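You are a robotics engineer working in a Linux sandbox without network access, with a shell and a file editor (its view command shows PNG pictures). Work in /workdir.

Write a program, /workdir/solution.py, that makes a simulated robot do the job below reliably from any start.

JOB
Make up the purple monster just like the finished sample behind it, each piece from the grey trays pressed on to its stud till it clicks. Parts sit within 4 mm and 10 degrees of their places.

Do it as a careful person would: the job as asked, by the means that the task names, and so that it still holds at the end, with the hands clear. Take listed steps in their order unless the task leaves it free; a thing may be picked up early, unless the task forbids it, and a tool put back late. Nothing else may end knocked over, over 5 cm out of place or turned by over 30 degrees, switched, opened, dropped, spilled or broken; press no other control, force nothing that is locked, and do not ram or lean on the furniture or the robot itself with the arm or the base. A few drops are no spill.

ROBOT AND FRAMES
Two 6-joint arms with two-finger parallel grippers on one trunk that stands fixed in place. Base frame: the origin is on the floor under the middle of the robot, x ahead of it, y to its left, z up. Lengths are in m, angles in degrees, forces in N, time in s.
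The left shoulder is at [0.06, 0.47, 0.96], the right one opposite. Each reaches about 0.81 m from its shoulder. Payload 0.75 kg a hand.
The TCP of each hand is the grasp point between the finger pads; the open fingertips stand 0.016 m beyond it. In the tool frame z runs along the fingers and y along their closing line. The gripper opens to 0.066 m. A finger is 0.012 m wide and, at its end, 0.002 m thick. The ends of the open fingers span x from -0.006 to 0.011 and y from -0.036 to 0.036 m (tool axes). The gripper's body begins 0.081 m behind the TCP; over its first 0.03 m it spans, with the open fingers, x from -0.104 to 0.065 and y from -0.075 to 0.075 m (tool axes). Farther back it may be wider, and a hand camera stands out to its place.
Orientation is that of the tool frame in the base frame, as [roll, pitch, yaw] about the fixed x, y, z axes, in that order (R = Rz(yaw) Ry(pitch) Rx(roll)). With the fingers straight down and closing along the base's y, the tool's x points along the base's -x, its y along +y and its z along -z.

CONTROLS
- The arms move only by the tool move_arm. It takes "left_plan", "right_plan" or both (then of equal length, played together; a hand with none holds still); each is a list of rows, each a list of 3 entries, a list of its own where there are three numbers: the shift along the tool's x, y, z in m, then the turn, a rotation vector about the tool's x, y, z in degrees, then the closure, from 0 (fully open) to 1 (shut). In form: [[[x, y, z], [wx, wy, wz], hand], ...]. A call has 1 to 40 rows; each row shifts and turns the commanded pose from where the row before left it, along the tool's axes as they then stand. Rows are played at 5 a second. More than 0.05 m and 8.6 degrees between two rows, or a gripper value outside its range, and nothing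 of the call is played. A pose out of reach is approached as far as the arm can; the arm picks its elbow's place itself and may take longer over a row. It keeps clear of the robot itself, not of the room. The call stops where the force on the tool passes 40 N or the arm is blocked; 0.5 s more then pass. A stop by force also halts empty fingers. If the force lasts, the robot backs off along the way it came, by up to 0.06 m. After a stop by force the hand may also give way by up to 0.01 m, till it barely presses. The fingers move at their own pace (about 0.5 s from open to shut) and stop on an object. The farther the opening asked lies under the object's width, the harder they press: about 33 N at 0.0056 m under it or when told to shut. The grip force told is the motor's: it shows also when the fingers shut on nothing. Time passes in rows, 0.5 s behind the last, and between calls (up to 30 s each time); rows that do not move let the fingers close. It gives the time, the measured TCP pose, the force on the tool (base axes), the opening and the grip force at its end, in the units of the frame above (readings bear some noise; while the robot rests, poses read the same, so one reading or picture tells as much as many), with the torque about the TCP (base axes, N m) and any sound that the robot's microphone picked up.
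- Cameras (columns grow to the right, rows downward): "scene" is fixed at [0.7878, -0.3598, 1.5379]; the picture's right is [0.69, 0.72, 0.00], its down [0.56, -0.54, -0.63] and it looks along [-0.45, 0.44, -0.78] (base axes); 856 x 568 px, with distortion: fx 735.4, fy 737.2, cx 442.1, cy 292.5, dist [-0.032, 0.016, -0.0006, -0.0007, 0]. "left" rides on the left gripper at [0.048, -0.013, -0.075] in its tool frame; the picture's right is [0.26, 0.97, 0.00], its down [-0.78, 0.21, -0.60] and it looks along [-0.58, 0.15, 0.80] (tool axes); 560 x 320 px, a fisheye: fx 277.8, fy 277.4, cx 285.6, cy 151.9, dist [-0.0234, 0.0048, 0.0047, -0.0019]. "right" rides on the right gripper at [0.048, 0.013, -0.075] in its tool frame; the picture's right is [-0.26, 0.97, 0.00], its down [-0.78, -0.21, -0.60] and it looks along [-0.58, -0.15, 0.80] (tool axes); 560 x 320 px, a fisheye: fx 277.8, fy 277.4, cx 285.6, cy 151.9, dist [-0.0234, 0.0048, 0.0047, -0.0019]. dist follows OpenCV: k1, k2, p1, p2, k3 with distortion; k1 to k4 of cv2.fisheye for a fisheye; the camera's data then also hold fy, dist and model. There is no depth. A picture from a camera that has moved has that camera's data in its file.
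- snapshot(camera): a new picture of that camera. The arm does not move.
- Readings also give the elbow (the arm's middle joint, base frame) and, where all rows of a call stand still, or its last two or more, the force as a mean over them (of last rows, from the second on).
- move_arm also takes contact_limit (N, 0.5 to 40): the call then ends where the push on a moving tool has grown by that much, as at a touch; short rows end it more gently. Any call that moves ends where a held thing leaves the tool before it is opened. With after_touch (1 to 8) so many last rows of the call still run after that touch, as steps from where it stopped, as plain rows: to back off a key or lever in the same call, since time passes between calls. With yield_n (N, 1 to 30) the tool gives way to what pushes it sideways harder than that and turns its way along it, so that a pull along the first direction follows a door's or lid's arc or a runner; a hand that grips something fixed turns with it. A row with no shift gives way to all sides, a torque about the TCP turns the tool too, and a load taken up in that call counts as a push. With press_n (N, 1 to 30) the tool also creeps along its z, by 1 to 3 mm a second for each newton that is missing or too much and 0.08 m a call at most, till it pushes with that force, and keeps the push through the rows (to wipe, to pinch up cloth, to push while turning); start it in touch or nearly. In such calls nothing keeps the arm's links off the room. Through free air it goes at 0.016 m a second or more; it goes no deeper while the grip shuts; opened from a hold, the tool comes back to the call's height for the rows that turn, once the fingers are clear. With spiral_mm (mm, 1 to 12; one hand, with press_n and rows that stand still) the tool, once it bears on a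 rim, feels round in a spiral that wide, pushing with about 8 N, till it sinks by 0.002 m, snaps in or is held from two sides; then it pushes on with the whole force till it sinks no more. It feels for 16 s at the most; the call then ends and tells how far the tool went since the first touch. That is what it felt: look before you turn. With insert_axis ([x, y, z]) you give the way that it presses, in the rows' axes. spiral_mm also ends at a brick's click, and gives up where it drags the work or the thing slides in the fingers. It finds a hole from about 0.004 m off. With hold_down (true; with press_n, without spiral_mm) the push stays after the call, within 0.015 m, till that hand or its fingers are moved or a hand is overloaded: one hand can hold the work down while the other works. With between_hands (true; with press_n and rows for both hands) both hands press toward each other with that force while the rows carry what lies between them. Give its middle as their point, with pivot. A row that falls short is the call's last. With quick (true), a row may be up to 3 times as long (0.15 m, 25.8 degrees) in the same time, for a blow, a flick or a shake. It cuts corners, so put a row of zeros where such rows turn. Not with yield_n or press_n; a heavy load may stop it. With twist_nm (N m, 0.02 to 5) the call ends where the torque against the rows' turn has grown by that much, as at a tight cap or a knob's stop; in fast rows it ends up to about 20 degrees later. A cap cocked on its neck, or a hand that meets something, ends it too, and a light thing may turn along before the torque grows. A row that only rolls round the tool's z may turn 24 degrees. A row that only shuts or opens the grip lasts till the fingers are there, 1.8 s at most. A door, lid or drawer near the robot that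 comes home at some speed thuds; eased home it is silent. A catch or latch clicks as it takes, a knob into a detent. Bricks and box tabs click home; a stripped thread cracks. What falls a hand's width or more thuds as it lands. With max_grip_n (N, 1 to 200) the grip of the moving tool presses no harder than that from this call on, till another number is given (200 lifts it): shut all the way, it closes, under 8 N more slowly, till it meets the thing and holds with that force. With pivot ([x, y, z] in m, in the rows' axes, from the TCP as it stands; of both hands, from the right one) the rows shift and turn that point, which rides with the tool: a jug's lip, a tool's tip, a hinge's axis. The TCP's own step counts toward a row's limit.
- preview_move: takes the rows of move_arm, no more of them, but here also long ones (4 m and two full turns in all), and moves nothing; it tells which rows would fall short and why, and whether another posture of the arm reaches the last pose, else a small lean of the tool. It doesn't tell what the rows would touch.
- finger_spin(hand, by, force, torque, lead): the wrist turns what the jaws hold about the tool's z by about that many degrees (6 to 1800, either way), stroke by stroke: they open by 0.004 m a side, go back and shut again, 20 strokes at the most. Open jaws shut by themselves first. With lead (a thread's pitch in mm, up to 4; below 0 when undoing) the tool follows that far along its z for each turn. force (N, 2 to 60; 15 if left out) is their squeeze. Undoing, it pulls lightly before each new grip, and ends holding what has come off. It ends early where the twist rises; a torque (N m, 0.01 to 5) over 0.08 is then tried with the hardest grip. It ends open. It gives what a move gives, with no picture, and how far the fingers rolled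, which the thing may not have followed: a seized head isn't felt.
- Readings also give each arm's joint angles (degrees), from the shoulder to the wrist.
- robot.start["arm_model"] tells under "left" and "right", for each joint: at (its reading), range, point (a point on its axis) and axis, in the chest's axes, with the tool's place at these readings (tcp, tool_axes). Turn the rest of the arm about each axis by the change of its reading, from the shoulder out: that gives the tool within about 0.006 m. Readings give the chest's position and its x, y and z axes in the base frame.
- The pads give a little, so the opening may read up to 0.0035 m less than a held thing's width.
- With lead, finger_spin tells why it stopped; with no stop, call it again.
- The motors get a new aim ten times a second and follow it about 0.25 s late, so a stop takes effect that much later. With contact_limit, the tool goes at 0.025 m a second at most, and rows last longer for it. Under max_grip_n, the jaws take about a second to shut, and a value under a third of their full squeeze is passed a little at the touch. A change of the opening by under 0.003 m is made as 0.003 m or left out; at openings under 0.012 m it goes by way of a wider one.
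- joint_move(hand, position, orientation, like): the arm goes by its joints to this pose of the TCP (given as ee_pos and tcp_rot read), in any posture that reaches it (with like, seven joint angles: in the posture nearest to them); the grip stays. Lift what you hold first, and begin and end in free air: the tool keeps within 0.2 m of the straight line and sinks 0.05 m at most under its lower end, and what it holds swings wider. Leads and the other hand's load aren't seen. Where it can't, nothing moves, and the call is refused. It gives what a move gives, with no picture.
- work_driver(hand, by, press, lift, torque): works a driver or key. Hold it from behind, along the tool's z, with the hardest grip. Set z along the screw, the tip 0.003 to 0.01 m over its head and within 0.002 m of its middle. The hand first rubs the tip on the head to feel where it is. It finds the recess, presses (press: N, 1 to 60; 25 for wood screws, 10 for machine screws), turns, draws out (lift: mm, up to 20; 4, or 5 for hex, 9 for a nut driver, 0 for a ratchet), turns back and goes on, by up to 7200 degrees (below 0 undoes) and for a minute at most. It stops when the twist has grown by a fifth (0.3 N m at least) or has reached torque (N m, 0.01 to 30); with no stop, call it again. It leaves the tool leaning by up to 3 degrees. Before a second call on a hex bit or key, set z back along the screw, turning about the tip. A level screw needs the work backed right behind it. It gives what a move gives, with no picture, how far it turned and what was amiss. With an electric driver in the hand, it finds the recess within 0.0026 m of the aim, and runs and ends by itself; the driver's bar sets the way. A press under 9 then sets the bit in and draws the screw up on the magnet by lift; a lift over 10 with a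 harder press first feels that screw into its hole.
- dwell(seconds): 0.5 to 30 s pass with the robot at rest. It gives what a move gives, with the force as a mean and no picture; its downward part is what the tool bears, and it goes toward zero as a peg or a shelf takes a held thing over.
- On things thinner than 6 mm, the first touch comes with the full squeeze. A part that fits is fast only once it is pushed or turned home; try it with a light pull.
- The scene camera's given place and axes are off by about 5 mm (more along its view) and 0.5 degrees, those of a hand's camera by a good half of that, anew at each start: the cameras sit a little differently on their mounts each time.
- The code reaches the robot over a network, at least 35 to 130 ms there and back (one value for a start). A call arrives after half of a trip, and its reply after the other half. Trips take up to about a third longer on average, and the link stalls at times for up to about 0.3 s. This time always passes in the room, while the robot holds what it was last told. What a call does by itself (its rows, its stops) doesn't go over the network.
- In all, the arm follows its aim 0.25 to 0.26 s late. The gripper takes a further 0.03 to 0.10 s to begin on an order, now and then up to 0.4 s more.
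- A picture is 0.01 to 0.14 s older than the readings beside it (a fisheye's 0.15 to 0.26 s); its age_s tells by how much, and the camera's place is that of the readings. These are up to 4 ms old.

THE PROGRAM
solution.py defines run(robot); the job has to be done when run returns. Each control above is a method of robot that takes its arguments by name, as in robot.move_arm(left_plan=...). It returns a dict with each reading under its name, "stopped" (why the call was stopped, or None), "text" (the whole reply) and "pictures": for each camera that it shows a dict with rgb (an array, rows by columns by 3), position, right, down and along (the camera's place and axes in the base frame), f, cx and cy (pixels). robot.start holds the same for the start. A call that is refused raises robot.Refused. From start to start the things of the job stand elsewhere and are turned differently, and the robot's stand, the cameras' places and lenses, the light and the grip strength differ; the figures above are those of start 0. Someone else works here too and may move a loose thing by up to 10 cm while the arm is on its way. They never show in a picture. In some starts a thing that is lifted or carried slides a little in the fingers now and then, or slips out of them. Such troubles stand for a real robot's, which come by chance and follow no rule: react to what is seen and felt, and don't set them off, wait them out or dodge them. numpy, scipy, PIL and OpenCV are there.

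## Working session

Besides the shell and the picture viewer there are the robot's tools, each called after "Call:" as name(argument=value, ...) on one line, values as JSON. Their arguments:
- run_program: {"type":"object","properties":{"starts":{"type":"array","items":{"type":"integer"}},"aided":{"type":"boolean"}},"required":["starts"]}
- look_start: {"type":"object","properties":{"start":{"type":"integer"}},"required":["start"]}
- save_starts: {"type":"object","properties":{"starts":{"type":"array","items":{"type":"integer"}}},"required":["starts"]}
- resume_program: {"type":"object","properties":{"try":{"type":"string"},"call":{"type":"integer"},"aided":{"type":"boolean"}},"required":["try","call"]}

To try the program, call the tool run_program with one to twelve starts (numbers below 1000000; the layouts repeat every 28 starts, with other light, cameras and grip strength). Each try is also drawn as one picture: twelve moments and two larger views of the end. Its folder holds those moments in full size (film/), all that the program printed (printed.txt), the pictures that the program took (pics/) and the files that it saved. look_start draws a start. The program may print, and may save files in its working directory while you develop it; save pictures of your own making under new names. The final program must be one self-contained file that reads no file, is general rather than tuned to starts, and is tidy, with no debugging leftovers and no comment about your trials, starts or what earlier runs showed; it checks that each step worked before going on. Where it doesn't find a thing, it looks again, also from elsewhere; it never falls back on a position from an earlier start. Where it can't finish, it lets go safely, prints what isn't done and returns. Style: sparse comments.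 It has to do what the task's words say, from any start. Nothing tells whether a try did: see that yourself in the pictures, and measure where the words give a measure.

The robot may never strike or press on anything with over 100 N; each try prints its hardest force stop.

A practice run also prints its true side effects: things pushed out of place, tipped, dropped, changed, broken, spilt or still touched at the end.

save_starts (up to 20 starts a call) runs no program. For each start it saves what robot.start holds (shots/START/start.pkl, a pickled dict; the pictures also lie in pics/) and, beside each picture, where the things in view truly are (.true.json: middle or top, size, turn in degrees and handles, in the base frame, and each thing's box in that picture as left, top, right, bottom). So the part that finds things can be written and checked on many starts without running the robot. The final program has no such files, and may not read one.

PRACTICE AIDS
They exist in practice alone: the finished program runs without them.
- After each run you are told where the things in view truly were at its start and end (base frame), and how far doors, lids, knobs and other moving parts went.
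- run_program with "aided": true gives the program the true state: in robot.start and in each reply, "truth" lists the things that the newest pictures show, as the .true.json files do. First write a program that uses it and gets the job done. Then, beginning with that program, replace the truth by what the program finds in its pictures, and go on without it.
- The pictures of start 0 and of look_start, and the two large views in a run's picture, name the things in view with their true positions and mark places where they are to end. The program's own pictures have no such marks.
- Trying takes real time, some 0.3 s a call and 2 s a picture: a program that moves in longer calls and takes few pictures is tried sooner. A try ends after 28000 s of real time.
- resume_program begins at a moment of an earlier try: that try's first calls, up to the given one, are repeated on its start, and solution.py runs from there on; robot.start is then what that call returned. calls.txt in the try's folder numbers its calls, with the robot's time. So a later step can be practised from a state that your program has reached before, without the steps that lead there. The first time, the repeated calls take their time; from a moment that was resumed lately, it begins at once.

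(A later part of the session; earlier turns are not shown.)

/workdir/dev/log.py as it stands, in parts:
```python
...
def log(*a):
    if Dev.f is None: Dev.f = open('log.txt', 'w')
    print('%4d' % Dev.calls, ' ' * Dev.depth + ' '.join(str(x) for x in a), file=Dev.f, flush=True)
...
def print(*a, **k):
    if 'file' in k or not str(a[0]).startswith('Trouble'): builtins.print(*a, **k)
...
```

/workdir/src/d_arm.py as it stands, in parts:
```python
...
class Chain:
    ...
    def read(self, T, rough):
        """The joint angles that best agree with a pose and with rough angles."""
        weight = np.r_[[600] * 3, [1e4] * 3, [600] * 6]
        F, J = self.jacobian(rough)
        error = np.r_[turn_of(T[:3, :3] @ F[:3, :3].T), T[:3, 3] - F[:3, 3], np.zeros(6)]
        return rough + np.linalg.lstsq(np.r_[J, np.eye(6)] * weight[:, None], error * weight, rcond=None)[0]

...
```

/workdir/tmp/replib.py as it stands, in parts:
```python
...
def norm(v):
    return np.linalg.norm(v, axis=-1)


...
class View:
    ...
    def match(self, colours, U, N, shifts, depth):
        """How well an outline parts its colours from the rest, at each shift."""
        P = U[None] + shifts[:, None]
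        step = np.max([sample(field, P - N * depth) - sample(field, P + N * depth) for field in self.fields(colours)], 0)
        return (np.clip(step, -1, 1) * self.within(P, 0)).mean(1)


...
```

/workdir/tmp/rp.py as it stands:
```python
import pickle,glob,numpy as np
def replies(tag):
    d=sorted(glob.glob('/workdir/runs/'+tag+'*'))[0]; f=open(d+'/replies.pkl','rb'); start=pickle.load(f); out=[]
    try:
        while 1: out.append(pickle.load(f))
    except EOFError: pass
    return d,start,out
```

```bash
cd /workdir; cat src/h_plan.py
```

```text
# ---------------------------------------------------------------- planning

NO_WAY = np.inf, None
TILTS = np.array([0, 10, 20, -15, 30, 37, -30, 45, 52, -45]) * DEG
TIP_CORNER = FINGERTIP[1]
first_item = itemgetter(0)


def backed(T, distance):
    """The pose drawn back between straight up and along the fingers."""
    return shifted(T, distance * unit(EZ - T[:3, 2]))


def before_stud(T, axis):
    return backed(shifted(T, 0.02 * axis), 0.05 - 0.025 * abs(axis[2]))


def over(value, limit, scale):
    return (max(value - limit, 0) / scale) ** 2


def strain(q):
    _, _, elbow, forearm, pitch, roll = np.degrees(q)
    return over(45, elbow, 18) + over(abs(forearm), 0, 90) + over(25, pitch, 15) + (roll / 170) ** 4


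def slant(T):
    return over(np.arccos(np.clip(-T[2, 2], -1, 1)), 0, 25 * DEG) * (2 if T[2, 0] > 0 else 1)


def crowding(gap, wanted=8 * MM):
    return over(wanted, gap, 3 * MM) if gap > -2 * MM else np.inf


def cheapest(costs, points, count):
    """The indices of the cheapest points that do not lie close together."""
    costs, chosen = np.array(costs), []
    while len(chosen) < count and np.isfinite(costs).any():
        chosen.append(costs.argmin())
        costs[norm(points - points[chosen[-1]]) < 0.022] = np.inf
    return chosen


class Room:
    """What one arm has to keep clear of, with its fingers open so far and its load."""

    def __init__(self, arm, width, *balls, load=None):
        self.arm, self.balls, self.load = arm, np.concatenate(balls), load
        fingers = [(solid, offset, 0 if solid.colours else 4 * MM) for solid, offset in hand_parts(width)]
        self.parts = fingers + [(solid, np.zeros(3), 5 * MM) for solid in HOUSING]

    def clearance(self, q):
        T, links = self.arm.posture(q)
        balls = moved(inverse(T), self.balls)
        gaps = [gap_between(links, self.balls[self.balls[:, 2] + self.balls[:, 3] > links[:, 2].min() - 0.09])]
        for solid, offset, margin in self.parts:
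            gaps.append((solid.outside(balls[:, :3] - offset) - balls[:, 3]).min(initial=1.0) - margin)
            gaps.append(apply(T, solid.points + offset)[:, 2].min() - TABLE_Z + 6 * MM - 3 * margin)
        if self.load is not None:
            gaps.append(gap_between(self.load, balls))
        return min(gaps)

    def cost(self, poses, wanted=8 * MM):
        worst = 0
        for T in poses:
            q = self.arm.solve(T)
            if q is None:
                return np.inf
            worst = max(worst, strain(q) + crowding(self.clearance(q), wanted))
        return worst

    def choose(self, options, bound=np.inf, wanted=8 * MM, patience=999):
        """The cheapest of options (cost so far, poses that the hand passes, what to return)."""
        best = bound, None
        for k, (cost, poses, label) in enumerate(sorted(options, key=first_item)):
            if cost + 0.03 >= best[0] or (k > patience and best[0] < 10):
                break
            cost += self.cost(poses, wanted)
            if cost < best[0]:
                best = cost, label
        return NO_WAY if best[1] is None else best


class Planner(World):
    """Chooses views, grasps, places and ways."""

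    def way_to(self, arm, goal, width):
        """Readings along a free way to a pose."""
        load = moved(arm.load.T, arm.load.balls) if arm.load else None
        room = Room(arm, width, self.obstacles(), arm.other.balls(arm.other.q, arm.other.width), load=load)
        start, end = arm.world, arm.reach(goal)
        wanted = min(0.015, room.clearance(arm.q), room.clearance(end)) - 1 * MM
        best = min(wanted, 0) - 3 * MM, None
        for pull, height in product((0, 0.05, 0.12, 0.2), (0, 0.09, 0.13, 0.19, 0.28)):
            vias = [shifted(T, EZ * max(TABLE_Z + height - T[2, 3], 0) - pull * level(heading(T[:3, 3] - arm.shoulder)))
                    for T in (start, goal)]
            stops = [arm.q] + [arm.solve(T, 5 * DEG) for T in vias] + [end]
            if any(q is None for q in stops):
                continue
            path = []
            for a, b in zip(stops, stops[1:]):
                count = int(np.max(np.abs(b - a) / DEG / [2.5, 3, 4, 6, 6, 7]) + 0.9)
                path += list(np.linspace(a, b, count + 1)[1:]) + [b]
            gap = 1.0
            for q in path:
                gap = min(gap, room.clearance(q))
                if gap <= best[0]:
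                    break
            else:
                best = gap, path
            if best[0] >= wanted:
                break
        if best[1] is None:
            raise Trouble(f'no free way for the {arm.side} arm')
        return best[1]

    def viewpoint(self, arm, point, distance, askew, incline):
        lens = arm.camera.T[:3, 3]
        line = unit(np.array([-0.25 if arm.load else -0.35, -6 * lens[1], 0.93]))
        options = []
        for tilt, spin in product(range(0, 61, 10), range(-150, 151, 15)):
            R = lean(heading(point - arm.shoulder) + spin * DEG, tilt * DEG)
            T = pose(R, point - R @ (lens + distance * line))
            options.append((((tilt - incline) / 30) ** 2 + ((spin - askew) / 25) ** 2, [T], T))
        return Room(arm, FULL_WIDTH, self.obstacles()).choose(options, wanted=0.025)[1]

    def grasps(self, arm, piece, T, *ignored, makeshift=False):
        """For each way in which the piece at T can sit in the hand: cost, direction and tilt of the best grasp."""
        room = Room(arm, piece.width + 12 * MM, self.obstacles(piece, *ignored))
        if abs(T[2, 2]) < 0.97:
            groups = heading(T[:3, 2]) + np.array([[0], [np.pi]])
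        else:
            groups = [heading(T[:3, 3] - arm.shoulder) + wrap(np.arange(18) * 20 * DEG)]
        found = []
        for tilt, directions, knack in product(TILTS, groups, piece.makeshifts() if makeshift else [(0, 0)]):
            poses = [piece.grasp(T, direction, tilt, *knack) for direction in directions]
            cost, direction = room.choose([(slant(G) + 0.1 * abs(d - directions[0]), (G, backed(G, 0.06)), d)
                                           for d, G in zip(directions, poses)])
            if direction is not None:
                found.append((cost + abs(knack[0]), direction, tilt, *knack))
        return sorted(found)

    def placing(self, arm, piece, held, rest=None, bound=np.inf):
        """The best pose of the hand to bring a held piece on to its stud, or to rest at a pose."""
        if rest is None:
            target, balls = self.body.world @ piece.stud, [moved(self.body.world, self.body.core)]
            balls += [self.obstacles(self.body, piece)] + [moved(p.world, p.balls) for p in self.pieces if p.fixed]
            if abs(held[1, 2]) > 0.2 or (not piece.on_top and (arm is self.right or held[0, 2] > 0)):
                return NO_WAY
        else:
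            target, balls = rest, [self.obstacles(piece)]
        axis, options = target[:3, 2], []
        first = aligned(lean(heading(target[:3, 3] - arm.shoulder), 0), held[:3, 2], axis)
        if abs(axis[2]) < 0.9:
            first = turn(axis * swing(axis, first[:, 2], -EZ)) @ first
        for spin in wrap(np.arange(24) * 15 * DEG):
            R = turn(axis * spin) @ first
            T = pose(R, target[:3, 3] - R @ held[:3, 3])
            if R[2, 2] < -0.5 and abs(R[2, 1]) < 0.3:
                options.append((slant(T) + 0.1 * abs(spin), (T, before_stud(T, axis * (rest is None))), T))
        cost, T = Room(arm, piece.width + 8 * MM, *balls).choose(options, bound)
        if T is not None and rest is None and not piece.on_top and slant(T) > 0.1:
            cost += 2 * slant(T) + over(self.holding(piece, self.body.world, (T, before_stud(T, axis)))[0], 4, 2)
        return (cost, T) if cost < bound else NO_WAY

    def carry(self, arm, piece, T, grasps, rest=None, bound=np.inf):
        """The cheapest of these grasps for taking the piece from T to its stud, or to rest."""
        best = bound, None
        for cost, *grasp in grasps:
            if cost < best[0]:
                cost += self.placing(arm, piece, inverse(piece.grasp(T, *grasp)) @ T, rest, best[0] - cost)[0]
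                best = min(best, (cost, grasp), key=first_item)
        return NO_WAY if best[1] is None else best

    def free_spots(self, arm, piece):
        """A few free places for a piece that both this arm and the left one reach, with their costs."""
        X = corners(range(150, 700, 15), range(-450, 750, 15), [1000 * TRAY_Z])
        X = X[self.field.outside(X) < -0.03]
        X[:, 2] = self.ground(X)
        balls = self.obstacles(piece)
        gaps = (cdist(X + 0.01 * EZ, balls[:, :3]) - balls[:, 3]).min(1) - piece.anchor[2]
        costs = np.array([over(0.035, gap, 0.012) + 1.5 * (x[2] < TRAY_Z) + 2 * norm(x - piece.middle)
                          + sum(over(norm((x - a.shoulder)[:2]), 0.53, 0.06) for a in (arm, self.left))
                          for x, gap in zip(X, gaps)])
        return [(costs[k] / 3, X[k]) for k in cheapest(np.where(gaps > 0.012, costs, np.inf), X, 4)]

    def rests(self, arm, piece):
        """Poses to set a piece down in, with their costs: as it goes on, else turned half way there, else anyhow."""
        lying = [(0 if not piece.on_top else 12, R) for R in piece.tilted(90, 8)]
        postures = [(0, np.eye(3))] + lying if piece.on_top else lying
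        if piece is arm.load:
            postures += [(60, R @ DOWN @ piece.T[:3, :3]) for R in headings(4)]
        return sorted(((cost + more, piece.resting(R, X)) for cost, X in self.free_spots(arm, piece)
                       for more, R in postures), key=first_item)

    def stopover(self, arm, piece, bring, bound=np.inf):
        """The best rest from which the left hand goes on; bring(rest, bound) gives a cost and a way to get there."""
        best = bound, None
        for cost, rest in self.rests(arm, piece):
            more, way = bring(rest, best[0] - cost)
            if way is not None:
                grasps = self.grasps(self.left, piece, rest)
                further = 15 * (1 + (arm is self.left)) + (grasps[0][0] if grasps else 60)
                cost += more + min(self.carry(self.left, piece, rest, grasps)[0], further)
                best = min(best, (cost, way), key=first_item)
        return NO_WAY if best[1] is None else best

    def route(self, piece, makeshift=False):
        """Which hand takes the piece and how, and whether it can put it straight on."""
        T = piece.world
        grasps = {arm: self.grasps(arm, piece, T, makeshift=makeshift) for arm in self.arms}
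        routes = [(*self.carry(arm, piece, T, grasps[arm]), arm, True) for arm in self.arms]
        for arm in self.arms:
            bound = min(route[0] for route in routes) - 2.5
            if bound > 0 and grasps[arm]:
                cost, grasp = self.stopover(arm, piece, partial(self.carry, arm, piece, T, grasps[arm]), bound)
                routes.append((cost + 2.5, grasp, arm, False))
        _, grasp, arm, direct = min(routes, key=first_item)
        if grasp is None and makeshift:
            raise Trouble(f'no hand can take the {piece.name}')
        return (arm, grasp, direct) if grasp else self.route(piece, True)

    def holding(self, piece, W, left_poses, bound=np.inf):
        """How the right hand best presses the body down at W while the left pushes a piece on: cost and pose."""
        arm, stud, options = self.right, piece.stud, []
        balls = [self.left.balls(q, piece.width + 8 * MM) for q in map(self.left.solve, left_poses) if q is not None]
        pins = np.array([spot.centre for spot in self.body.spots.values()])
        for point in corners(range(-36, 37, 12), range(-48, 49, 12), [1000 * BODY_TOP]):
            aside, _, along = apply(inverse(stud), point)[[1, 0, 2]]
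            X = apply(W, point)
            overhang = over(self.field.outside(X), 0, 0.008)
            if norm(pins - point).min() > 0.015 and abs(aside) < 0.03 and along < -0.045 and overhang < 5:
                for tilt, spin in product((30, 38, 45, 52, 58), (0, -20, 20)):
                    R = lean(heading(X - arm.shoulder) + spin * DEG, tilt * DEG)
                    T = pose(R, X - R @ TIP_CORNER)
                    cost = overhang + (aside / 0.02) ** 2 + over(tilt, 30, 20) + (spin / 50) ** 2
                    if norm(apply(T, -0.2 * EZ) - arm.shoulder) < 0.6:
                        options.append((cost, (T, backed(T, 0.04)), T))
        balls = np.concatenate(balls + [self.obstacles(self.body), self.outline(W, self.body.core)])
        balls = balls[(balls[:, :3] - W[:3, 3]) @ unit(W[:3, 3] - arm.shoulder) < 0.1]
        return Room(arm, 0, balls).choose(options, bound, patience=40)

    def outline(self, W, balls):
        """These spheres of the body and those of the pieces on it, were it to lie at W."""
        return moved(W, np.concatenate([balls] + [moved(p.stud, p.balls) for p in self.pieces if p.fixed]))

    def hindrance(self, piece):
        """A function that tells how much the body at a pose would be in the way of picking a piece up."""
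        def cost(W):
            balls = self.outline(W, self.body.balls)
            return min([more + crowding(Room(arm, piece.width + 12 * MM, balls).clearance(q)) - least
                        for more, arm, q in ways] + [20 if ways else 0])

        ways = [(more, arm, arm.solve(piece.grasp(piece.world, *grasp))) for arm in self.arms
                for more, *grasp in self.grasps(arm, piece, piece.world, self.body)[:4]] if piece.known else []
        least = min(map(first_item, ways), default=0)
        return cost

    def station_cost(self, pieces, hindrances, W, bound=np.inf):
        """How well two hands can fetch these pieces and put them on with the body at W."""
        room = Room(self.left, pieces[0].width + 8 * MM, self.obstacles(self.body), self.outline(W, self.body.core))
        worst, fetching = 0, max(hindrance(W) for hindrance in hindrances)
        bound -= fetching
        for piece in pieces:
            S = W @ piece.stud
            T = piece.grasp(S, heading(S[:3, 2]), 0)
            poses = T, before_stud(T, S[:3, 2])
            cost = room.cost(poses)
            worst = max(worst, cost + (self.holding(piece, W, poses, bound - cost)[0] if max(cost, worst) < bound else 0))
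        return worst + fetching

    def station(self, pieces):
        """Where the body should lie for these pieces of one side; None if it lies well enough."""
        def rough_cost(W):
            side = abs(wrap(heading(W[:3, :3] @ axis) - 90 * DEG))
            stretch = norm((apply(W, holds) - self.right.shoulder)[:, :2]).max()
            return (crowding(gap_between(moved(W, balls), standing), 0.01) + over(side, 15 * DEG, 30 * DEG)
                    + over(self.field.outside(W[:3, 3]), -0.055, 0.01)
                    + over(stretch, 0.65, 0.06) + over(stretch, 0.745, 0.01))

        now, axis, standing = self.body.world, pieces[0].stud[:3, 2], self.obstacles(self.body)
        holds = [apply(piece.stud, -0.1 * EZ) for piece in pieces]
        coming = [moved(p.stud @ pose(p=gap * EZ), p.balls) for p in pieces for gap in (0, 0.012)]
        balls = self.outline(pose(), np.concatenate([self.body.balls] + coming))
        places = corners(range(200, 650, 10), range(-200, 600, 10), [1000 * TABLE_Z])
        places = places[(self.field.outside(places) < -0.03) & np.all([t.beyond(places) > 0.06 for t in self.trays], 0)]
        options = []
        for facing in range(30, 151, 15):
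            poses = [pose(turn(EZ * (facing * DEG - heading(axis))), X) for X in places]
            costs = [rough_cost(W) + 3 * norm(W[:3, 3] - now[:3, 3]) for W in poses]
            options += [(costs[k], poses[k]) for k in cheapest(costs, places, 5)]
        work = partial(self.station_cost, pieces, [self.hindrance(piece) for piece in pieces])
        best = rough_cost(now) - 2.5 + (work(now) if rough_cost(now) < 32 else np.inf), None
        for cost, W in sorted(options, key=first_item):
            if cost + 1 < best[0] and np.any(np.greater(apart(W, now), (8 * MM, 6 * DEG))):
                farther = shifted(W, 5 * MM * level(heading(W[:3, 3] - self.right.shoulder)))
                best = min(best, (cost + work(farther, best[0] - cost), W), key=first_item)
        if best[0] < np.inf:
            return best[1]
        if len(pieces) == 1:
            raise Trouble('there is no room to work on the body')
        return self.station(pieces[:1])

    def track(self, goal):
        """Poses of the body along the freest way to a goal: it slides to a place, turns there and slides on."""
        def line(a, b):
            return list(np.linspace(a, b, int(np.max(np.abs(b - a) / [0.01, 0.01, 5 * DEG])) + 2)[1:])

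        def cost(path):
            gaps = [gap_between(moved(W, balls), standing) for W in path]
            return sum(0.03 + 0.1 * over(6 * MM, gap, 2.5 * MM) + over(-2 * MM, gap, 1 * MM) for gap in gaps)

        now, standing, balls = self.body.world, self.obstacles(self.body), self.outline(pose(), self.body.balls)
        first = heading(now[:3, 0])
        spin = wrap(heading(goal[:3, 0]) - first)
        X = goal[:3, 3] + corners(range(-60, 61, 10), range(-100, 101, 10), [20])
        X = X[self.field.outside(X) < -0.035]
        roomy = X[np.argsort(norm(X - goal[:3, 3]) / 8 - (cdist(X, standing[:, :3]) - standing[:, 3]).min(1))[:3]]
        paths = []
        for last in (first + spin, first + spin - np.sign(spin) * 2 * np.pi):
            a, b = np.r_[now[:2, 3], first], np.r_[goal[:2, 3], last]
            for via in [now[:2, 3], goal[:2, 3], *roomy[:, :2]]:
                c, d = np.r_[via, first], np.r_[via, last]
                paths += [line(a, c) + line(c, d) + line(d, b), line(a, c) + line(c, b)]
        return min(([pose(turn(EZ * yaw), [x, y, TABLE_Z]) for x, y, yaw in path] for path in paths), key=cost)

    def handle(self, path):
        """How the left hand best takes the body by a pin of its face, in the body's frame, and how far it gets."""
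        arm, now = self.left, self.body.world
        room, best = Room(arm, 0.02, self.obstacles(self.body)), (np.inf, None, 0)
        free = [p.stud[:3, 3] for p in self.pieces if p.on_top and not p.fixed]
        if not free:
            raise Trouble('the body has no pin left to move it by')
        pin = min(free, key=norm)
        on_body = Room(arm, 0.02, self.obstacles(self.body), self.outline(now, np.zeros((0, 4))))
        for tilt, direction in product((0, 12, 24), np.arange(18) * 20):
            held = pinch(pin + EZ * 5 * MM, pin[2] + 1.5 * MM, direction * DEG, tilt * DEG)
            cost, done = on_body.cost([now @ held, backed(now @ held, 0.035)]), 0
            q = arm.solve(now @ held)
            for k in [*range(0, len(path) - 1, 3), len(path) - 1] if cost + tilt / 12 < best[0] else []:
                more, before, q = room.cost([path[k] @ held]), q, arm.solve(path[k] @ held)
                if more > 12 or np.abs(q - before).max() > 1:
                    break
                cost, done = max(cost, more), k + 1
            cost += tilt / 12 + (8 + 20 * (1 - done / len(path))) * (done < len(path))
            if done and cost < best[0]:
                best = cost, held, done
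        if best[1] is None:
            raise Trouble('the body cannot be taken hold of')
        return best[1:]
```

```bash
cd /workdir; cat src/a_geometry.py; cat tmp/t6.py; cat dev/log.py; ls runs | tail -40
```

```text
"""Builds the purple monster from the pieces in the grey trays."""
from contextlib import suppress
from functools import cached_property, partial
from itertools import combinations, product
from operator import itemgetter

import cv2
import numpy as np
from scipy.ndimage import maximum_filter1d
from scipy.spatial import ConvexHull
from scipy.spatial.distance import cdist
from scipy.spatial.transform import Rotation

MM = 1e-3
DEG = np.pi / 180
EX, EY, EZ = np.eye(3)
DOWN = np.diag([-1.0, 1.0, -1.0])
TABLE_Z = 0.75
TRAY_Z = 0.754


# ---------------------------------------------------------------- geometry

def norm(v):
    return np.linalg.norm(v, axis=-1)


def unit(v):
    return v / (norm(v)[..., None] + 1e-12)


def turn(vector):
    return cv2.Rodrigues(np.asarray(vector, float))[0]


def turn_of(R):
    return Rotation.from_matrix(R[:3, :3]).as_rotvec()


def pose(R=np.eye(3), p=(0, 0, 0)):
    T = np.eye(4)
    T[:3, :3], T[:3, 3] = R, p
    return T


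def inverse(T):
    return pose(T[:3, :3].T, -T[:3, :3].T @ T[:3, 3])


def apply(T, X):
    return np.asarray(X) @ T[:3, :3].T + T[:3, 3]


def shifted(T, offset):
    return pose(T[:3, :3], T[:3, 3] + offset)


def adjoint(T):
    A = np.zeros((6, 6))
    A[:3, :3] = A[3:, 3:] = T[:3, :3]
    A[3:, :3] = np.cross(T[:3, 3], T[:3, :3].T).T
    return A


def axes_along(z):
    """A rotation whose z axis is z and whose y axis is level."""
    y = unit(np.cross(EZ, z)) if abs(z[2]) < 0.999 else EY
    x = unit(np.cross(y, z))
    return np.c_[x, np.cross(z, x), z]


def lean(direction, tilt):
    """The hand with its fingers tilted from straight down toward a direction, which its camera looks along too."""
    return turn(EZ * direction) @ turn(-EY * tilt) @ DOWN


def heading(v):
    return np.arctan2(v[1], v[0])


def level(angle):
    return np.array([np.cos(angle), np.sin(angle), 0])


def wrap(angle):
    return (angle + np.pi) % (2 * np.pi) - np.pi


def swing(axis, a, b):
    """The angle about an axis that takes a toward b."""
    return np.arctan2(np.linalg.det([axis, a, b]), a @ b - (axis @ a) * (axis @ b))


def aligned(R, own, wanted):
    """The rotation nearest to R that turns its own direction into the wanted one."""
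    normal = unit(np.cross(R @ own, wanted) + 1e-9 * R[:, 1])
    return turn(normal * swing(normal, R @ own, wanted)) @ R


def between(A, B, share):
    R = turn(turn_of(B[:3, :3] @ A[:3, :3].T) * share) @ A[:3, :3]
    return pose(R, A[:3, 3] + (B[:3, 3] - A[:3, 3]) * share)


def apart(A, B):
    return norm(A[:3, 3] - B[:3, 3]), norm(turn_of(A[:3, :3].T @ B[:3, :3]))


def stepped(A, B, length, angle):
    """Poses from A to B in steps of no more than this length and angle; A is left out."""
    count = int(np.max(np.divide(apart(A, B), (length, angle)))) + 1
    return [between(A, B, (k + 1) / count) for k in range(count)]


def spheres(points, radius):
    return np.c_[np.reshape(points, (-1, 3)), np.broadcast_to(radius, len(points))]


def moved(T, balls):
    return np.hstack([apply(T, balls[:, :3]), balls[:, 3:]])


def gap_between(balls, others):
    return (cdist(balls[:, :3], others[:, :3]) - balls[:, 3:] - others[:, 3]).min(initial=1.0)


def revolve(profile, n):
    """Points of a body turned about z; the profile lists (z, radius) in mm."""
    z, r = np.array(profile, float).T * MM
    a = np.arange(n) * 2 * np.pi / n
    return np.c_[np.outer(r, np.cos(a)).ravel(), np.outer(r, np.sin(a)).ravel(), np.repeat(z, n)]


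def corners(xs, ys, zs):
    return np.array([(x, y, z) for x in xs for y in ys for z in zs]) * MM


class Solid:
    """A convex part, in the frame of its owner; one with a facing is a small mark, seen only from that side."""

    def __init__(self, points, colours=(), rough=None, noise=0.5, facing=None, fuzz=0.0):
        self.points, self.colours, self.noise, self.facing, self.fuzz = points, tuple(colours), noise, facing, fuzz
        self.planes = np.unique(ConvexHull(points if rough is None else rough).equations.round(6), axis=0)
        self.centre = (points.min(0) + points.max(0)) / 2
        self.radius = norm(points - self.centre).max()

    def hides(self, eye, X, margin, beyond=False):
        """Which of the sight lines from eye to the points X pass through this part."""
        hidden = np.zeros(len(X), bool)
        near = norm(np.cross(unit(X - eye), self.centre - eye)) < self.radius + margin
        if near.any():
            slope = (X[near] - eye) @ self.planes[:, :3].T + 1e-12
            t = (margin - self.planes[:, :3] @ eye - self.planes[:, 3]) / slope
            enter = np.where(slope < 0, t, 0).max(1)
            hidden[near] = enter < np.minimum(np.where(slope > 0, t, 9).min(1), 9 if beyond else 1)
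        return hidden

    def faces(self, toward):
        return self.facing is None or toward @ self.facing > (-0.1 if self.colours == ('black',) else 0.2)

    def outside(self, X):
        return (self.planes[:, :3] @ X.reshape(-1, 3).T + self.planes[:, 3:]).max(0).reshape(X.shape[:-1])

    @cached_property
    def balls(self):
        """Small spheres strewn over a part with few corners."""
        X = np.concatenate([np.linspace(a, b, 8) for a, b in combinations(self.points, 2)])
        return spheres(X[np.unique((X / 0.012).round(), axis=0, return_index=True)[1]], 4 * MM)


# ---------------------------------------------------------------- shapes

# Outlines of the pieces in mm, from the socket to the far end.
PROFILES = {
    'leg': [(.3, 7.9), (.4, 10.6), (2.3, 12.6), (5, 13.3), (48, 13.2), (51.7, 13.5), (55, 12.2), (57.8, 9.8),
            (59.5, 6.6), (60.3, 3.3), (60.7, .3)],
    'arm': [(.3, 5.9), (.5, 8), (1.9, 9.6), (4, 10.3), (47, 10.6), (49.7, 10), (52.1, 8.8), (54.1, 7.1),
            (55.3, 4.8), (56, 2.4), (56.5, .3)],
    'horn': [(0, 6), (1.1, 8.2), (4, 9.9), (8, 10.5), (16, 10.3), (24.2, 8.7), (32.1, 5.5), (38.8, 1.9), (40.9, .4)],
    'ear': [(.2, 5.9), (1, 8.2), (3, 11), (7.8, 12.4), (13, 12.6), (16.5, 11.8), (19.7, 10.4), (22.4, 8.4),
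            (24.3, 5.7), (25.4, 2.9), (26, .3)],
    'big eye': [(.3, 5.7), (2.5, 8.5), (5.2, 10.8), (8.5, 12.7), (12.3, 13), (15.8, 11.6), (18.7, 9.4),
                (21.3, 6.9), (23, 3.6), (23.5, .3)],
    'small eye': [(.3, 5.3), (4.7, 7.7), (6.9, 9.3), (9.7, 10.1), (12.5, 9.9), (15.1, 8.9), (17.2, 7.1),
                  (19, 5.1), (20.1, 2.7), (20.5, .3)],
    'nose': [(.4, 5.1), (3.4, 7.6), (5.5, 8.5), (7.9, 8.8), (10.3, 8.5), (12.5, 7.7), (14.5, 6.4), (15.8, 4.4),
             (16.7, 2.3), (17, .3)],
    'button': [(0, 8.5), (1.5, 9.5), (10.5, 9.8), (12, 8.5)],
}

CUFFS = {'leg': 42, 'arm': 37}
PUPILS = {'big eye': (22, 3.6), 'small eye': (19.6, 3.4)}
RING = (-0.3, 6.7)
RESTING_TILTS = {'leg': [90], 'arm': [90], 'horn': [90, 0], 'ear': [90, 0], 'nose': [90, 0], 'button': [90, 0, 180],
                 'big eye': [90, 0, 45, 125], 'small eye': [90, 0, 45, 125]}

# The sample: each piece's kind and colours, and its stud on the body (mm; y toward the head, z up).
DESIGN = {
    'yellow-handed arm': ('arm', ('purple', 'yellow'), (-58.7, -16.9, 20.7), -EX),
    'red-handed arm': ('arm', ('purple', 'red'), (58.7, -16.9, 20.7), EX),
    'red-footed leg': ('leg', ('teal', 'red'), (-25, -71.8, 20.7), -EY),
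    'yellow-footed leg': ('leg', ('teal', 'yellow'), (25, -71.8, 20.7), -EY),
    'first horn': ('horn', ('yellow',), (-25.1, 71.8, 20.7), EY),
    'second horn': ('horn', ('yellow',), (25.1, 71.8, 20.7), EY),
    'first ear': ('ear', ('green',), (-58.7, 35.5, 20.7), -EX),
    'second ear': ('ear', ('green',), (58.7, 35.5, 20.7), EX),
    'blue button': ('button', ('blue',), (-19.05, -42.6, 45), EZ),
    'orange button': ('button', ('orange',), (19.05, -42.6, 45), EZ),
    'nose': ('nose', ('pink',), (0, 5.6, 45), EZ),
    'big eye': ('big eye', ('white',), (0, 40.8, 45), EZ),
    'first small eye': ('small eye', ('white',), (-34.1, 29.6, 44.6), EZ),
    'second small eye': ('small eye', ('white',), (34.1, 29.6, 44.6), EZ),
}
PIN_LENGTH = 7.2 * MM


def stud_pose(name):
    return pose(axes_along(DESIGN[name][3]), np.array(DESIGN[name][2]) * MM)


def cushion(around, rings):
    def power(x, e):
        return np.sign(x) * np.abs(x) ** e

    def spread(a, e):
        return np.arctan2(power(np.sin(a), e), power(np.cos(a), e))

    u, w = np.meshgrid(spread(np.arange(around) * 2 * np.pi / around, 2.2),
                       spread(np.linspace(-1.55, 1.55, rings), 1.4))
    ring = power(np.cos(w.ravel()), 0.48)
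    return np.c_[57.26 * ring * power(np.cos(u.ravel()), 0.17), 71.53 * ring * power(np.sin(u.ravel()), 0.17),
                 20.69 + 22.16 * power(np.sin(w.ravel()), 0.48)] * MM


def turned(profile, colours, T=np.eye(4), **options):
    return Solid(apply(T, revolve(profile, 32)), colours, apply(T, revolve(profile, 10)), **options)


def stud_solids(name):
    T = stud_pose(name)
    return [turned(profile, ['not purple'], T, noise=0.4, facing=T[:3, 2])
            for profile in ([(-1.2, 6.7), (0, 6.4)], [(0, 2.77), (5.9, 2.77), (7.2, 1.57)])]


def piece_solid(kind, colours, T=np.eye(4)):
    return turned(PROFILES[kind], colours, T, noise=0.8 if kind in PUPILS else 0.5)


def limb_halves(kind, colours, T=np.eye(4)):
    profile = PROFILES[kind]
    cuff = [(CUFFS[kind], np.interp(CUFFS[kind], *np.array(profile).T))]
    return [turned([p for p in profile if p < cuff[0]] + cuff, colours[:1], T),
            turned(cuff + [p for p in profile if p > cuff[0]], colours[1:], T)]


def piece_marks(kind):
    marks = [turned([(RING[0], RING[1]), (RING[0] + 0.6, RING[1])], ['white'], noise=0.6, facing=-EZ)]
    if kind in PUPILS:
        z, r = PUPILS[kind]
        marks.append(turned([(z + r * np.sin(a), r * np.cos(a)) for a in np.linspace(-0.6, 1.5, 7)], ['black'], facing=EZ))
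    return marks


def finger_solids(side):
    """One finger with its carriage, measured from the middle of its pad's face."""
    blade = np.r_[corners((-2, 7.85), (.1, 2.4), [16.9]), corners((-23.7, 20.7), (6, 27.8), [-45])]
    carriage = corners((-28, 22), (4, 50), (-42, -85))
    return [Solid(blade * [1, side, 1], ['dark'], noise=0.4), Solid(carriage * [1, side, 1])]


def tray_solid():
    bend = [np.sign(level(a)) * [118, 78, 0] + 12 * level(a) for a in (np.arange(24) + 0.5) * 15 * DEG]
    return Solid(np.r_[np.array(bend) + 10 * EZ, np.array(bend) * [0.985, 0.98, 1]] * MM, ['grey'], noise=2.0)


CUSHION = Solid(cushion(64, 21), ['purple'], cushion(24, 9), noise=1.0, fuzz=0.55 * MM)
COLLAR = revolve([RING, (RING[0] + 1.5, RING[1])], 24)
FINGERTIP = corners((-2, 7.85), [0], [16.9])
FINGERS = {side: finger_solids(side) for side in (-1, 1)}
HOUSING = [Solid(corners((-30, 30), (-75, 75), (-78, -135))),
           Solid(np.r_[corners((-104, 65), (-40, 40), [-72]), corners((-150, 65), (-40, 40), (-110, -170))]),
           Solid(corners((-45, 45), (-45, 45), (-130, -260)))]
import sys,numpy as np
from rp import replies
np.set_printoptions(precision=1,suppress=True,linewidth=200)
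d,s,R=replies(sys.argv[1]); off=int(sys.argv[2]); a,b=int(sys.argv[3]),int(sys.argv[4]); r0=None
for c in range(a,b+1):
    n,k,r=R[c-1-off]
    if n!='move_arm': continue
    r0=r0 or r; g=lambda x:(np.array(r[x])-r0[x])*1000
    body=[t['centre']+[t['yaw']] for t in r.get('truth',[]) if t['name']=='monster body']
    print(c,list(k)[0][0],'L',g('left_ee_pos'),np.array(r['left_contact_force']),'R',g('right_ee_pos'),np.array(r['right_contact_force']),np.array(r['right_joint angles'])-r0['right_joint angles'],body,r.get('heard',''))
cv2.setNumThreads(1)
class Dev: n = 0; calls = 0; depth = 0; f = None; job = None; truth = {}; t0 = time.time(); draw = True; last = None
def log(*a):
    if Dev.f is None: Dev.f = open('log.txt', 'w')
    print('%4d' % Dev.calls, ' ' * Dev.depth + ' '.join(str(x) for x in a), file=Dev.f, flush=True)
def show(x):
    if isinstance(x, Thing): return x.name
    if isinstance(x, Arm): return x.side
    if isinstance(x, np.ndarray) and x.shape == (4, 4):
        return '<%.0f %.0f %.0f h%.0f t%.0f>' % (*(x[:3, 3] / MM), heading(-x[:3, 0] if x[2, 2] < 0 else x[:3, 0]) / DEG, np.degrees(np.arccos(min(1, abs(x[2, 2])))))
    if isinstance(x, (list, tuple)): return '[' + ' '.join(show(y) for y in x[:4]) + ']'
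    if isinstance(x, (float, np.floating)): return '%.3g' % x
    if isinstance(x, np.ndarray): return np.array2string(x, precision=3)
    return '' if callable(x) or isinstance(x, View) else str(x)
def trace(cls, name, after=None):
    f = getattr(cls, name)
    def g(self, *a, **k):
        log(name, *[show(x) for x in a]); Dev.depth += 1; t = time.process_time()
        try:
            r = f(self, *a, **k)
            if r is not None and not isinstance(r, View): log('->', show(r), '%.1fs' % (time.process_time() - t))
            if after: after(self, *a)
            return r
        except Trouble as e:
            if not getattr(e, 'told', 0): log('TROUBLE', e); e.told = 1
            raise
        except Exception as e:
            if not getattr(e, 'told', 0): log('Traceback', traceback.format_exc()); e.told = 1
            raise
        finally: Dev.depth -= 1
    setattr(cls, name, g)
def inhand(j, arm, piece, *a): log('in hand', piece.T[:3, 3] / MM, piece.T[:3, 2], 'w', arm.width)
trace(Job, 'study', lambda j, p: log('studied', p.middle / MM, p.world[:3, 2]))
for n in 'survey find take_hold set_down present hold_down press_on push confirm recover advance route station handle inspect'.split():
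    if hasattr(Job, n): trace(Job, n)
trace(Job, 'pick', inhand)
_settle = World.settle
def settle(self, arm, view, things):
    r = _settle(self, arm, view, things); Dev.last = r[2]; sc, sh, _ = r
    weak = ['%s %s %s' % (t.name, '-' if sc[t] is None else '%.2f' % sc[t], np.array(sh[t])) for t in sc if (sh[t] and min(sh[t]) < .5) or len(things) == 1]
    if weak: log('  weak:' if len(things) > 1 else '  found:', '; '.join(weak))
    lost = [t.name for t in sc if t.lost]
    if lost: log('  LOST', lost)
    return r
World.settle = settle
_locate = Sight.locate
def locate(self, thing, centre, reach, penalty):
    r = _locate(self, thing, centre, reach, penalty)
    if reach < .04 and r[0] > .35: log('  locate', thing.name, '%.2f' % r[0], r[2] / MM, r[1][:, 2])
    return r
Sight.locate = locate
_look = World.look
def look(self, arm, *needed):
    T0, b0, t = arm.world, self.body.world, time.process_time(); p = arm.load if isinstance(arm.load, Piece) else None; h0 = p.T if p else None; Dev.n += 1; n = Dev.n; Dev.last = None
    try: return _look(self, arm, *needed)
    finally:
        d, e = inverse(T0) @ arm.world, inverse(b0) @ self.body.world
        txt = ' held %s %.1f misfit %s' % ((p.T - h0)[:3, 3] / MM, apart(p.T, h0)[1] / DEG, self.misfit(p) / MM) if p and p.parent is arm else ''
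        log('look %d %s %s tool %.1f %.1f body %.1f %.1f%s %.1fs' % (n, arm.side, show(arm.world), norm(d[:3, 3]) / MM, norm(turn_of(d)) / DEG, norm(e[:2, 3]) / MM, turn_of(e)[2] / DEG, txt, time.process_time() - t))
        if Dev.last and Dev.draw: draw(Dev.last, 'v%03d.jpg' % n)
World.look = look
_take = Arm.take
def take(self, reply): self.reply = reply; _take(self, reply)
Arm.take = take
_compare = Sight.compare
def compare(self, piece):
    s = _compare(self, piece); ax = np.array(piece.postures)[:, :, 2]; k = s.argmax(); log('  compare', ax[k], '%.0f by %.0f' % (s[k], s[k] - s[ax @ ax[k] < .8].max())); return s
Sight.compare = compare
_arrive = Arm.arrive
def arrive(self, T, direction, point=np.zeros(3), **k):
    c = Dev.calls; r = _arrive(self, T, direction, point, **k); log('arrive', (apply(self.world, point) - apply(T, point)) / MM, Dev.calls - c); return r
Arm.arrive = arrive
_creep = Arm.creep
def creep(self, aims):
    _creep(self, aims)
    if sys._getframe(1).f_code.co_name == 'push' and self.load: log('pushed', Dev.job.misfit(self.load) / MM, 'F', np.array(self.reply[self.side + '_contact_force']), np.array(self.reply[self.other.side + '_contact_force']), self.reply.get('heard', ''))
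    if sys._getframe(1).f_code.co_name == 'hold_down': log('held', (apply(self.world, TIP_CORNER)[2] - TABLE_Z - BODY_TOP) / MM, 'F', np.array(self.reply[self.side + '_contact_force']))
Arm.creep = creep
class Spy:
    def __init__(s, robot):
        s.robot, s.start, s.Refused = robot, robot.start, robot.Refused; s.f = open('replies.pkl', 'wb'); pickle.dump(robot.start, s.f)
    def __getattr__(s, name):
        def call(**k):
            r = getattr(s.robot, name)(**k); Dev.calls += 1; keep = dict(r)
            keep['pictures'] = {c: {a: b for a, b in p.items() if a != 'rgb'} for c, p in r.get('pictures', {}).items()}
            pickle.dump((name, k, keep), s.f); s.f.flush()
            if name == 'joint_move': log('JUMP', k['hand'])
            if r.get('heard') and r['heard'] != 'snap': log('HEARD', r['heard'])
            if r.get('stopped'): log('STOPPED', r['stopped'])
            if name == 'snapshot' and k['camera'] == 'scene': Dev.scene = r
            return r
        return call
_init = Job.__init__
def init(self, robot): _init(self, robot); Dev.job = self
Job.__init__ = init
class Keep(pickle.Pickler):
    def persistent_id(s, o):
        if isinstance(o, Spy): return 'ROBOT'
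        return s.names.get(id(o))
class Fetch(pickle.Unpickler):
    def persistent_load(s, n): return s.robot if n == 'ROBOT' else globals()[n]
def keep(job):
    if not isinstance(job.left.robot, Spy): return
    with open('state%04d.pkl' % Dev.calls, 'wb') as f:
        p = Keep(f); p.names = {id(v): k for k, v in globals().items() if isinstance(v, (type, Solid)) and getattr(v, '__module__', '') == Job.__module__}; p.dump((job, Dev.n))
def fetch(path, robot):
    u = Fetch(open(path, 'rb')); u.robot = robot; Dev.job, Dev.n = u.load(); Dev.calls = int(path[-8:-4]); return Dev.job
_advance = Job.advance
def advance(self, *a): keep(self); return _advance(self, *a)
Job.advance = advance
import builtins
def print(*a, **k):
    if 'file' in k or not str(a[0]).startswith('Trouble'): builtins.print(*a, **k)
_run = run
def run(robot):
    try:
        spy = Spy(robot)
        if robot.start['time_s'] > 1:
            path, *names = open('/workdir/tmp/resume.txt').read().strip().split('\n'); job = fetch(path, spy)
            for p in job.pieces:
                vars(p).setdefault('studied', False); vars(p).setdefault('strayed', False)
                if p.tumbled: p.tumble()
            for a in job.arms: a.time = 0
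            if names: Job.work = lambda s: s.put_on([p for n in names for p in s.pieces if p.name == n])
            Job.__new__, Job.__init__, Job.survey = staticmethod(lambda c, *a: job), (lambda s, r: None), (lambda s: None)
        _run(spy)
    except Exception: log(traceback.format_exc()); raise
    finally: log('END real %.0f cpu %.0f' % (time.time() - Dev.t0, time.process_time()))
018_start5
018_start6
018_start7
018_start8
018_start9
019_start3
020_start3
021_start0
021_start1
021_start11
021_start12
021_start2
021_start5
022_start1
022_start10
022_start11
022_start12
022_start4
022_start5
022_start6
022_start7
022_start8
022_start9
023_start13
023_start14
023_start15
024_start1
024_start16
024_start17
024_start18
024_start19
024_start20
024_start21
024_start22
024_start23
024_start24
024_start25
024_start5
025_start5
rep
```

```bash
cd /workdir; grep -n "def push" -A26 old/src3/i_job.py; grep -n "def hold_down" -A22 old/src3/i_job.py; cd tmp; cat > pushes.py <<'EOF'
import sys,re,glob,numpy as np
rows=[]
for d in sorted(glob.glob('/workdir/runs/%s*'%sys.argv[1])):
    try: L=open(d+'/log.txt').read().split('\n')
    except: continue
    cur=None
    for l in L:
        if ' held ' in l and 'misfit' not in l: hold=l
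        m=re.match(r'\s*(\d+)\s+push (\w+) (.*)',l)
        if m: cur=[d.split('/')[-1],int(m[1]),m[3],[]]; rows.append(cur)
        if 'pushed' in l and cur: cur[3].append(l)
def vec(s): return np.array([float(x) for x in s.split()])
for d,c,n,ls in rows:
    if not any(k in n for k in ('arm','leg','horn','ear')): continue
    out=[]
    for l in ls:
        v=re.findall(r'\[([^\]]*)\]',l); m,fl,fr=map(vec,v[:3])
        out.append('%.1f/%.0f/%.0f%s'%(m[2],np.linalg.norm(fl[:2]),fr[2],'*' if 'snap' in l else ''))
    if len(out)>=int(sys.argv[2]): print(d,c,n[:14],len(out),' '.join(out[3:]))
from collections import Counter
print(sorted(Counter(len(r[3]) for r in rows if any(k in r[2] for k in ('arm','leg','horn','ear'))).items()))
EOF
python pushes.py 024 8
```

```text
200:    def push(self, arm, piece):
201-        """Pushes harder step by step; tells whether the piece clicked home."""
202-        axis = (self.body.world @ piece.stud)[:3, 2]
203-        start, away = arm.aim, self.misfit(piece)[2]
204-        rate, give = arm.rates(arm.q, -axis), arm.give(-axis, piece.T[:3, 3])
205-        for gap, force in PUSHES:
206-            if self.held_down is not None and force >= 22 and self.right.force < FIRM_HOLD - 3:
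207-                self.right.creep([self.right.aim + self.right.give(-EZ, TIP_CORNER) * (FIRM_HOLD - self.right.force)])
208-            aim = start + rate * (away - gap * MM) + give * force
209-            arm.creep([(arm.aim + aim) / 2, aim])
210-            self.check_load(arm)
211-            if arm.clicked:
212-                return True
213-            left = self.misfit(piece)[2]
214-            if (force >= 6 and left > 5.2 * MM) or left < -6 * MM or arm.force > 30:
215-                break
216-        arm.creep(np.linspace(arm.aim, start - rate * 4 * MM, 5)[1:])
217-        return arm.clicked
218-
219-    def press_on(self, arm, piece):
220-        def goal(gap, aim=(0, 0)):
221-            S = body.world @ piece.stud
222-            R = aligned(body.world[:3, :3] @ hand, piece.T[:3, 2], S[:3, 2])
223-            across = unit(np.cross(S[:3, 2], S[:3, 3] - arm.camera.world[:3, 3]))
224-            offset = (aim[0] * np.cross(across, S[:3, 2]) + aim[1] * across) * MM + gap * S[:3, 2]
225-            return pose(R, S[:3, 3] + offset - R @ piece.T[:3, 3])
226-
175:    def hold_down(self, piece, left_poses):
176-        """Presses the body on the table with the right hand's shut fingertips."""
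177-        arm, body = self.right, self.body
178-        T = self.holding(piece, body.world, left_poses)[1]
179-        if T is None:
180-            raise Trouble('the right hand cannot hold the body')
181-        held = inverse(body.world) @ T
182-        self.travel(arm, backed(T, 0.04), 0.016)
183-        self.look(arm, body)
184-        arm.move(shifted(body.world @ held, 0.012 * EZ), step=0.01, opening=0)
185-        arm.arrive(shifted(body.world @ held, 0.004 * EZ), -EZ, TIP_CORNER, tolerance=1.5 * MM, tries=2)
186-        self.held_down = arm.aim
187-        touch, give = arm.aim + arm.rates(arm.q, -EZ) * 0.005, arm.give(-EZ, TIP_CORNER)
188-        arm.creep([touch + give * force for force in np.linspace(0, HOLD_FORCE, 9)])
189-        body.doubt(1, 1)
190-        if apply(arm.world, TIP_CORNER)[2] < TABLE_Z + BODY_TOP - 0.015:
191-            raise Trouble('the right hand missed the body')
192-
193-    def release(self):
194-        arm, aim, self.held_down = self.right, self.held_down, None
195-        if aim is not None:
196-            arm.play(np.linspace(arm.aim, aim, 5)[1:], still=1)
197-            arm.move(backed(arm.world, 0.04))Traceback (most recent call last):
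  File "/workdir/tmp/pushes.py", line 17, in <module>
    v=re.findall(r'\[([^\]]*)\]',l); m,fl,fr=map(vec,v[:3])
                                     ^^^^^^^
ValueError: not enough values to unpack (expected 3, got 2)
```

```bash
cd /workdir/tmp; grep -h -m12 -E "pushed| held [-0-9]" ../runs/024_start20/log.txt | cut -c1-200; cat > pushes.py <<'EOF'
import sys,re,glob,numpy as np
from rp import replies
from collections import Counter
rows=[]
def vec(s): return np.array([float(x) for x in s.split()])
for d in sorted(glob.glob('/workdir/runs/%s*'%sys.argv[1])):
    try: L=open(d+'/log.txt').read().split('\n')
    except: continue
    _,s,R=replies(d.split('/')[-1])
    cur=None
    for l in L:
        m=re.match(r'\s*(\d+)\s+push (\w+) (.*)',l)
        if m: cur=[d.split('/')[-1],int(m[1]),m[3],[]]; rows.append(cur)
        if 'pushed' in l and cur:
            c=int(l.split()[0]); r=R[c-1][2]; m=vec(re.findall(r'\[([^\]]*)\]',l)[0])
            cur[3].append((m[2],np.linalg.norm(r['left_contact_force'][:2]),r['right_contact_force'][2],'snap' in l))
side=[r for r in rows if any(k in r[2] for k in ('arm','leg','horn','ear'))]
for d,c,n,ls in side:
    if len(ls)>=int(sys.argv[2]): print(d,c,n[:14],len(ls),' '.join('%.1f/%.0f/%.0f%s'%(a,b,c,'*' if s else '') for a,b,c,s in ls[3:]))
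print(sorted(Counter(len(r[3]) for r in side).items()))
print(sorted(Counter(len(r[3]) for r in rows if r not in side).items()))
EOF
python pushes.py 024 8
```

```text
  53    held -0.9111127371808566 F [ 2.2  1.2 24.2]
  61    pushed [0.85 0.66 2.47] F [-4.5  3.8  1.8] 0.0192 
  62    pushed [0.92 0.41 2.33] F [-6.2  7.9  1.4] 0.0192 
  63    pushed [0.82 0.06 2.21] F [-4.5  9.4  0.9] 0.0192 
  64    pushed [ 0.7  -0.72  2.08] F [-2.9  8.1  1.9] 0.0192 
  65    pushed [ 0.6  -0.97  1.82] F [-2.  11.5  1.4] 0.0192 
  66    pushed [ 0.36 -1.13  1.61] F [-0.5 11.7  1.6] 0.0192 
  67    pushed [ 0.49 -1.25  0.73] F [-1.8 13.   0. ] 0.0192 snap
 114    held 0.1822498068278569 F [-0.2 -3.1 26.6]
 120    pushed [-0.28 -0.46  5.17] F [-2.3  2.8  1.6] 0.0226 
 121    pushed [-0.47 -0.87  4.83] F [-4.7  7.2  2.2] 0.0226 
 122    pushed [-0.68 -0.93  0.57] F [-2.8  7.2  2.6] 0.0226 Traceback (most recent call last):
  File "/workdir/tmp/pushes.py", line 15, in <module>
    c=int(l.split()[0]); r=R[c-1][2]; m=vec(re.findall(r'\[([^\]]*)\]',l)[0])
ValueError: invalid literal for int() with base 10: 'if'
```

```bash
cd /workdir/tmp; sed -i "s/if 'pushed' in l and cur:/if re.match(r'\\\\s*\\\\d+\\\\s+pushed',l) and cur:/" pushes.py; python pushes.py 024 8
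```

```text
024_start1 555 second horn 8 -0.4/5/27 -0.8/8/27 -1.4/9/29 -1.7/11/28 -2.6/12/30*
024_start1 921 red-footed leg 8 2.1/10/28 1.8/10/28 1.5/12/27 1.4/15/29 0.4/15/29*
024_start1 1140 first horn 8 -0.0/5/27 -0.4/7/29 -0.7/8/28 -1.1/11/30 -2.3/11/30*
024_start16 64 red-handed arm 8 2.1/9/27 1.9/10/28 1.6/11/28 1.1/13/27 0.2/16/28*
024_start16 286 second horn 9 1.0/8/28 0.9/9/29 0.8/11/29 0.7/12/30 0.6/14/31 -0.6/16/31*
024_start17 301 first horn 8 0.9/9/28 0.9/10/28 0.8/10/29 0.5/12/29 -0.7/13/30*
024_start17 344 second horn 8 0.9/8/29 0.9/12/29 0.6/12/31 0.5/11/30 -0.6/13/32*
024_start18 325 red-footed leg 8 1.9/8/29 1.6/8/30 1.5/12/30 1.2/13/31 0.1/15/32*
024_start19 322 first horn 8 1.0/9/28 0.8/10/28 0.6/11/29 0.4/12/29 -0.7/13/29*
024_start19 358 second horn 8 1.0/8/28 0.9/8/28 0.3/10/29 0.3/11/29 -1.0/13/30*
024_start20 317 first horn 8 1.1/7/31 1.1/9/30 0.6/10/31 0.5/12/32 -0.7/14/33*
024_start20 354 second horn 8 1.2/6/28 1.0/10/29 0.8/11/30 0.6/12/30 -0.3/13/30*
024_start22 125 red-handed arm 8 2.1/6/29 1.9/10/30 1.8/11/30 1.4/12/30 0.4/13/30*
024_start22 433 second horn 8 1.0/7/29 0.7/9/30 0.6/9/30 0.3/13/30 -0.9/14/31*
024_start22 537 first ear 9 1.3/9/29 1.1/12/29 0.3/11/30 -0.0/18/29 -0.2/18/30 -0.7/17/31*
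024_start22 587 red-footed leg 8 2.5/7/31 2.3/10/31 2.1/11/32 1.9/11/32 0.9/14/33*
024_start23 256 second horn 8 1.1/5/27 0.6/8/27 0.5/9/28 0.1/12/29 -0.8/13/30*
024_start23 347 first ear 8 0.2/7/26 -0.5/9/25 -1.2/10/24 -2.5/12/28 -3.7/13/25
024_start24 371 yellow-footed  8 2.5/9/29 2.2/11/30 1.9/13/31 1.8/14/31 0.8/15/32*
024_start25 487 second horn 8 1.1/6/28 1.2/11/30 1.0/12/30 0.8/13/30 -0.4/13/31*
024_start5 67 yellow-handed  8 2.8/7/28 2.8/8/30 2.6/11/30 2.4/12/31 1.8/14/32*
024_start5 226 first horn 8 1.0/9/29 0.9/10/31 0.9/10/32 0.7/12/32 -0.3/13/32*
024_start5 265 second horn 8 1.6/6/30 1.6/7/28 1.4/11/32 1.3/15/32 0.2/14/30*
024_start5 468 yellow-footed  8 2.1/9/30 2.2/10/29 2.0/11/31 1.9/14/30 0.9/17/33*
[(4, 10), (5, 9), (6, 15), (7, 100), (8, 22), (9, 2)]
[(2, 17), (3, 26), (4, 26), (5, 1), (7, 2)]
```

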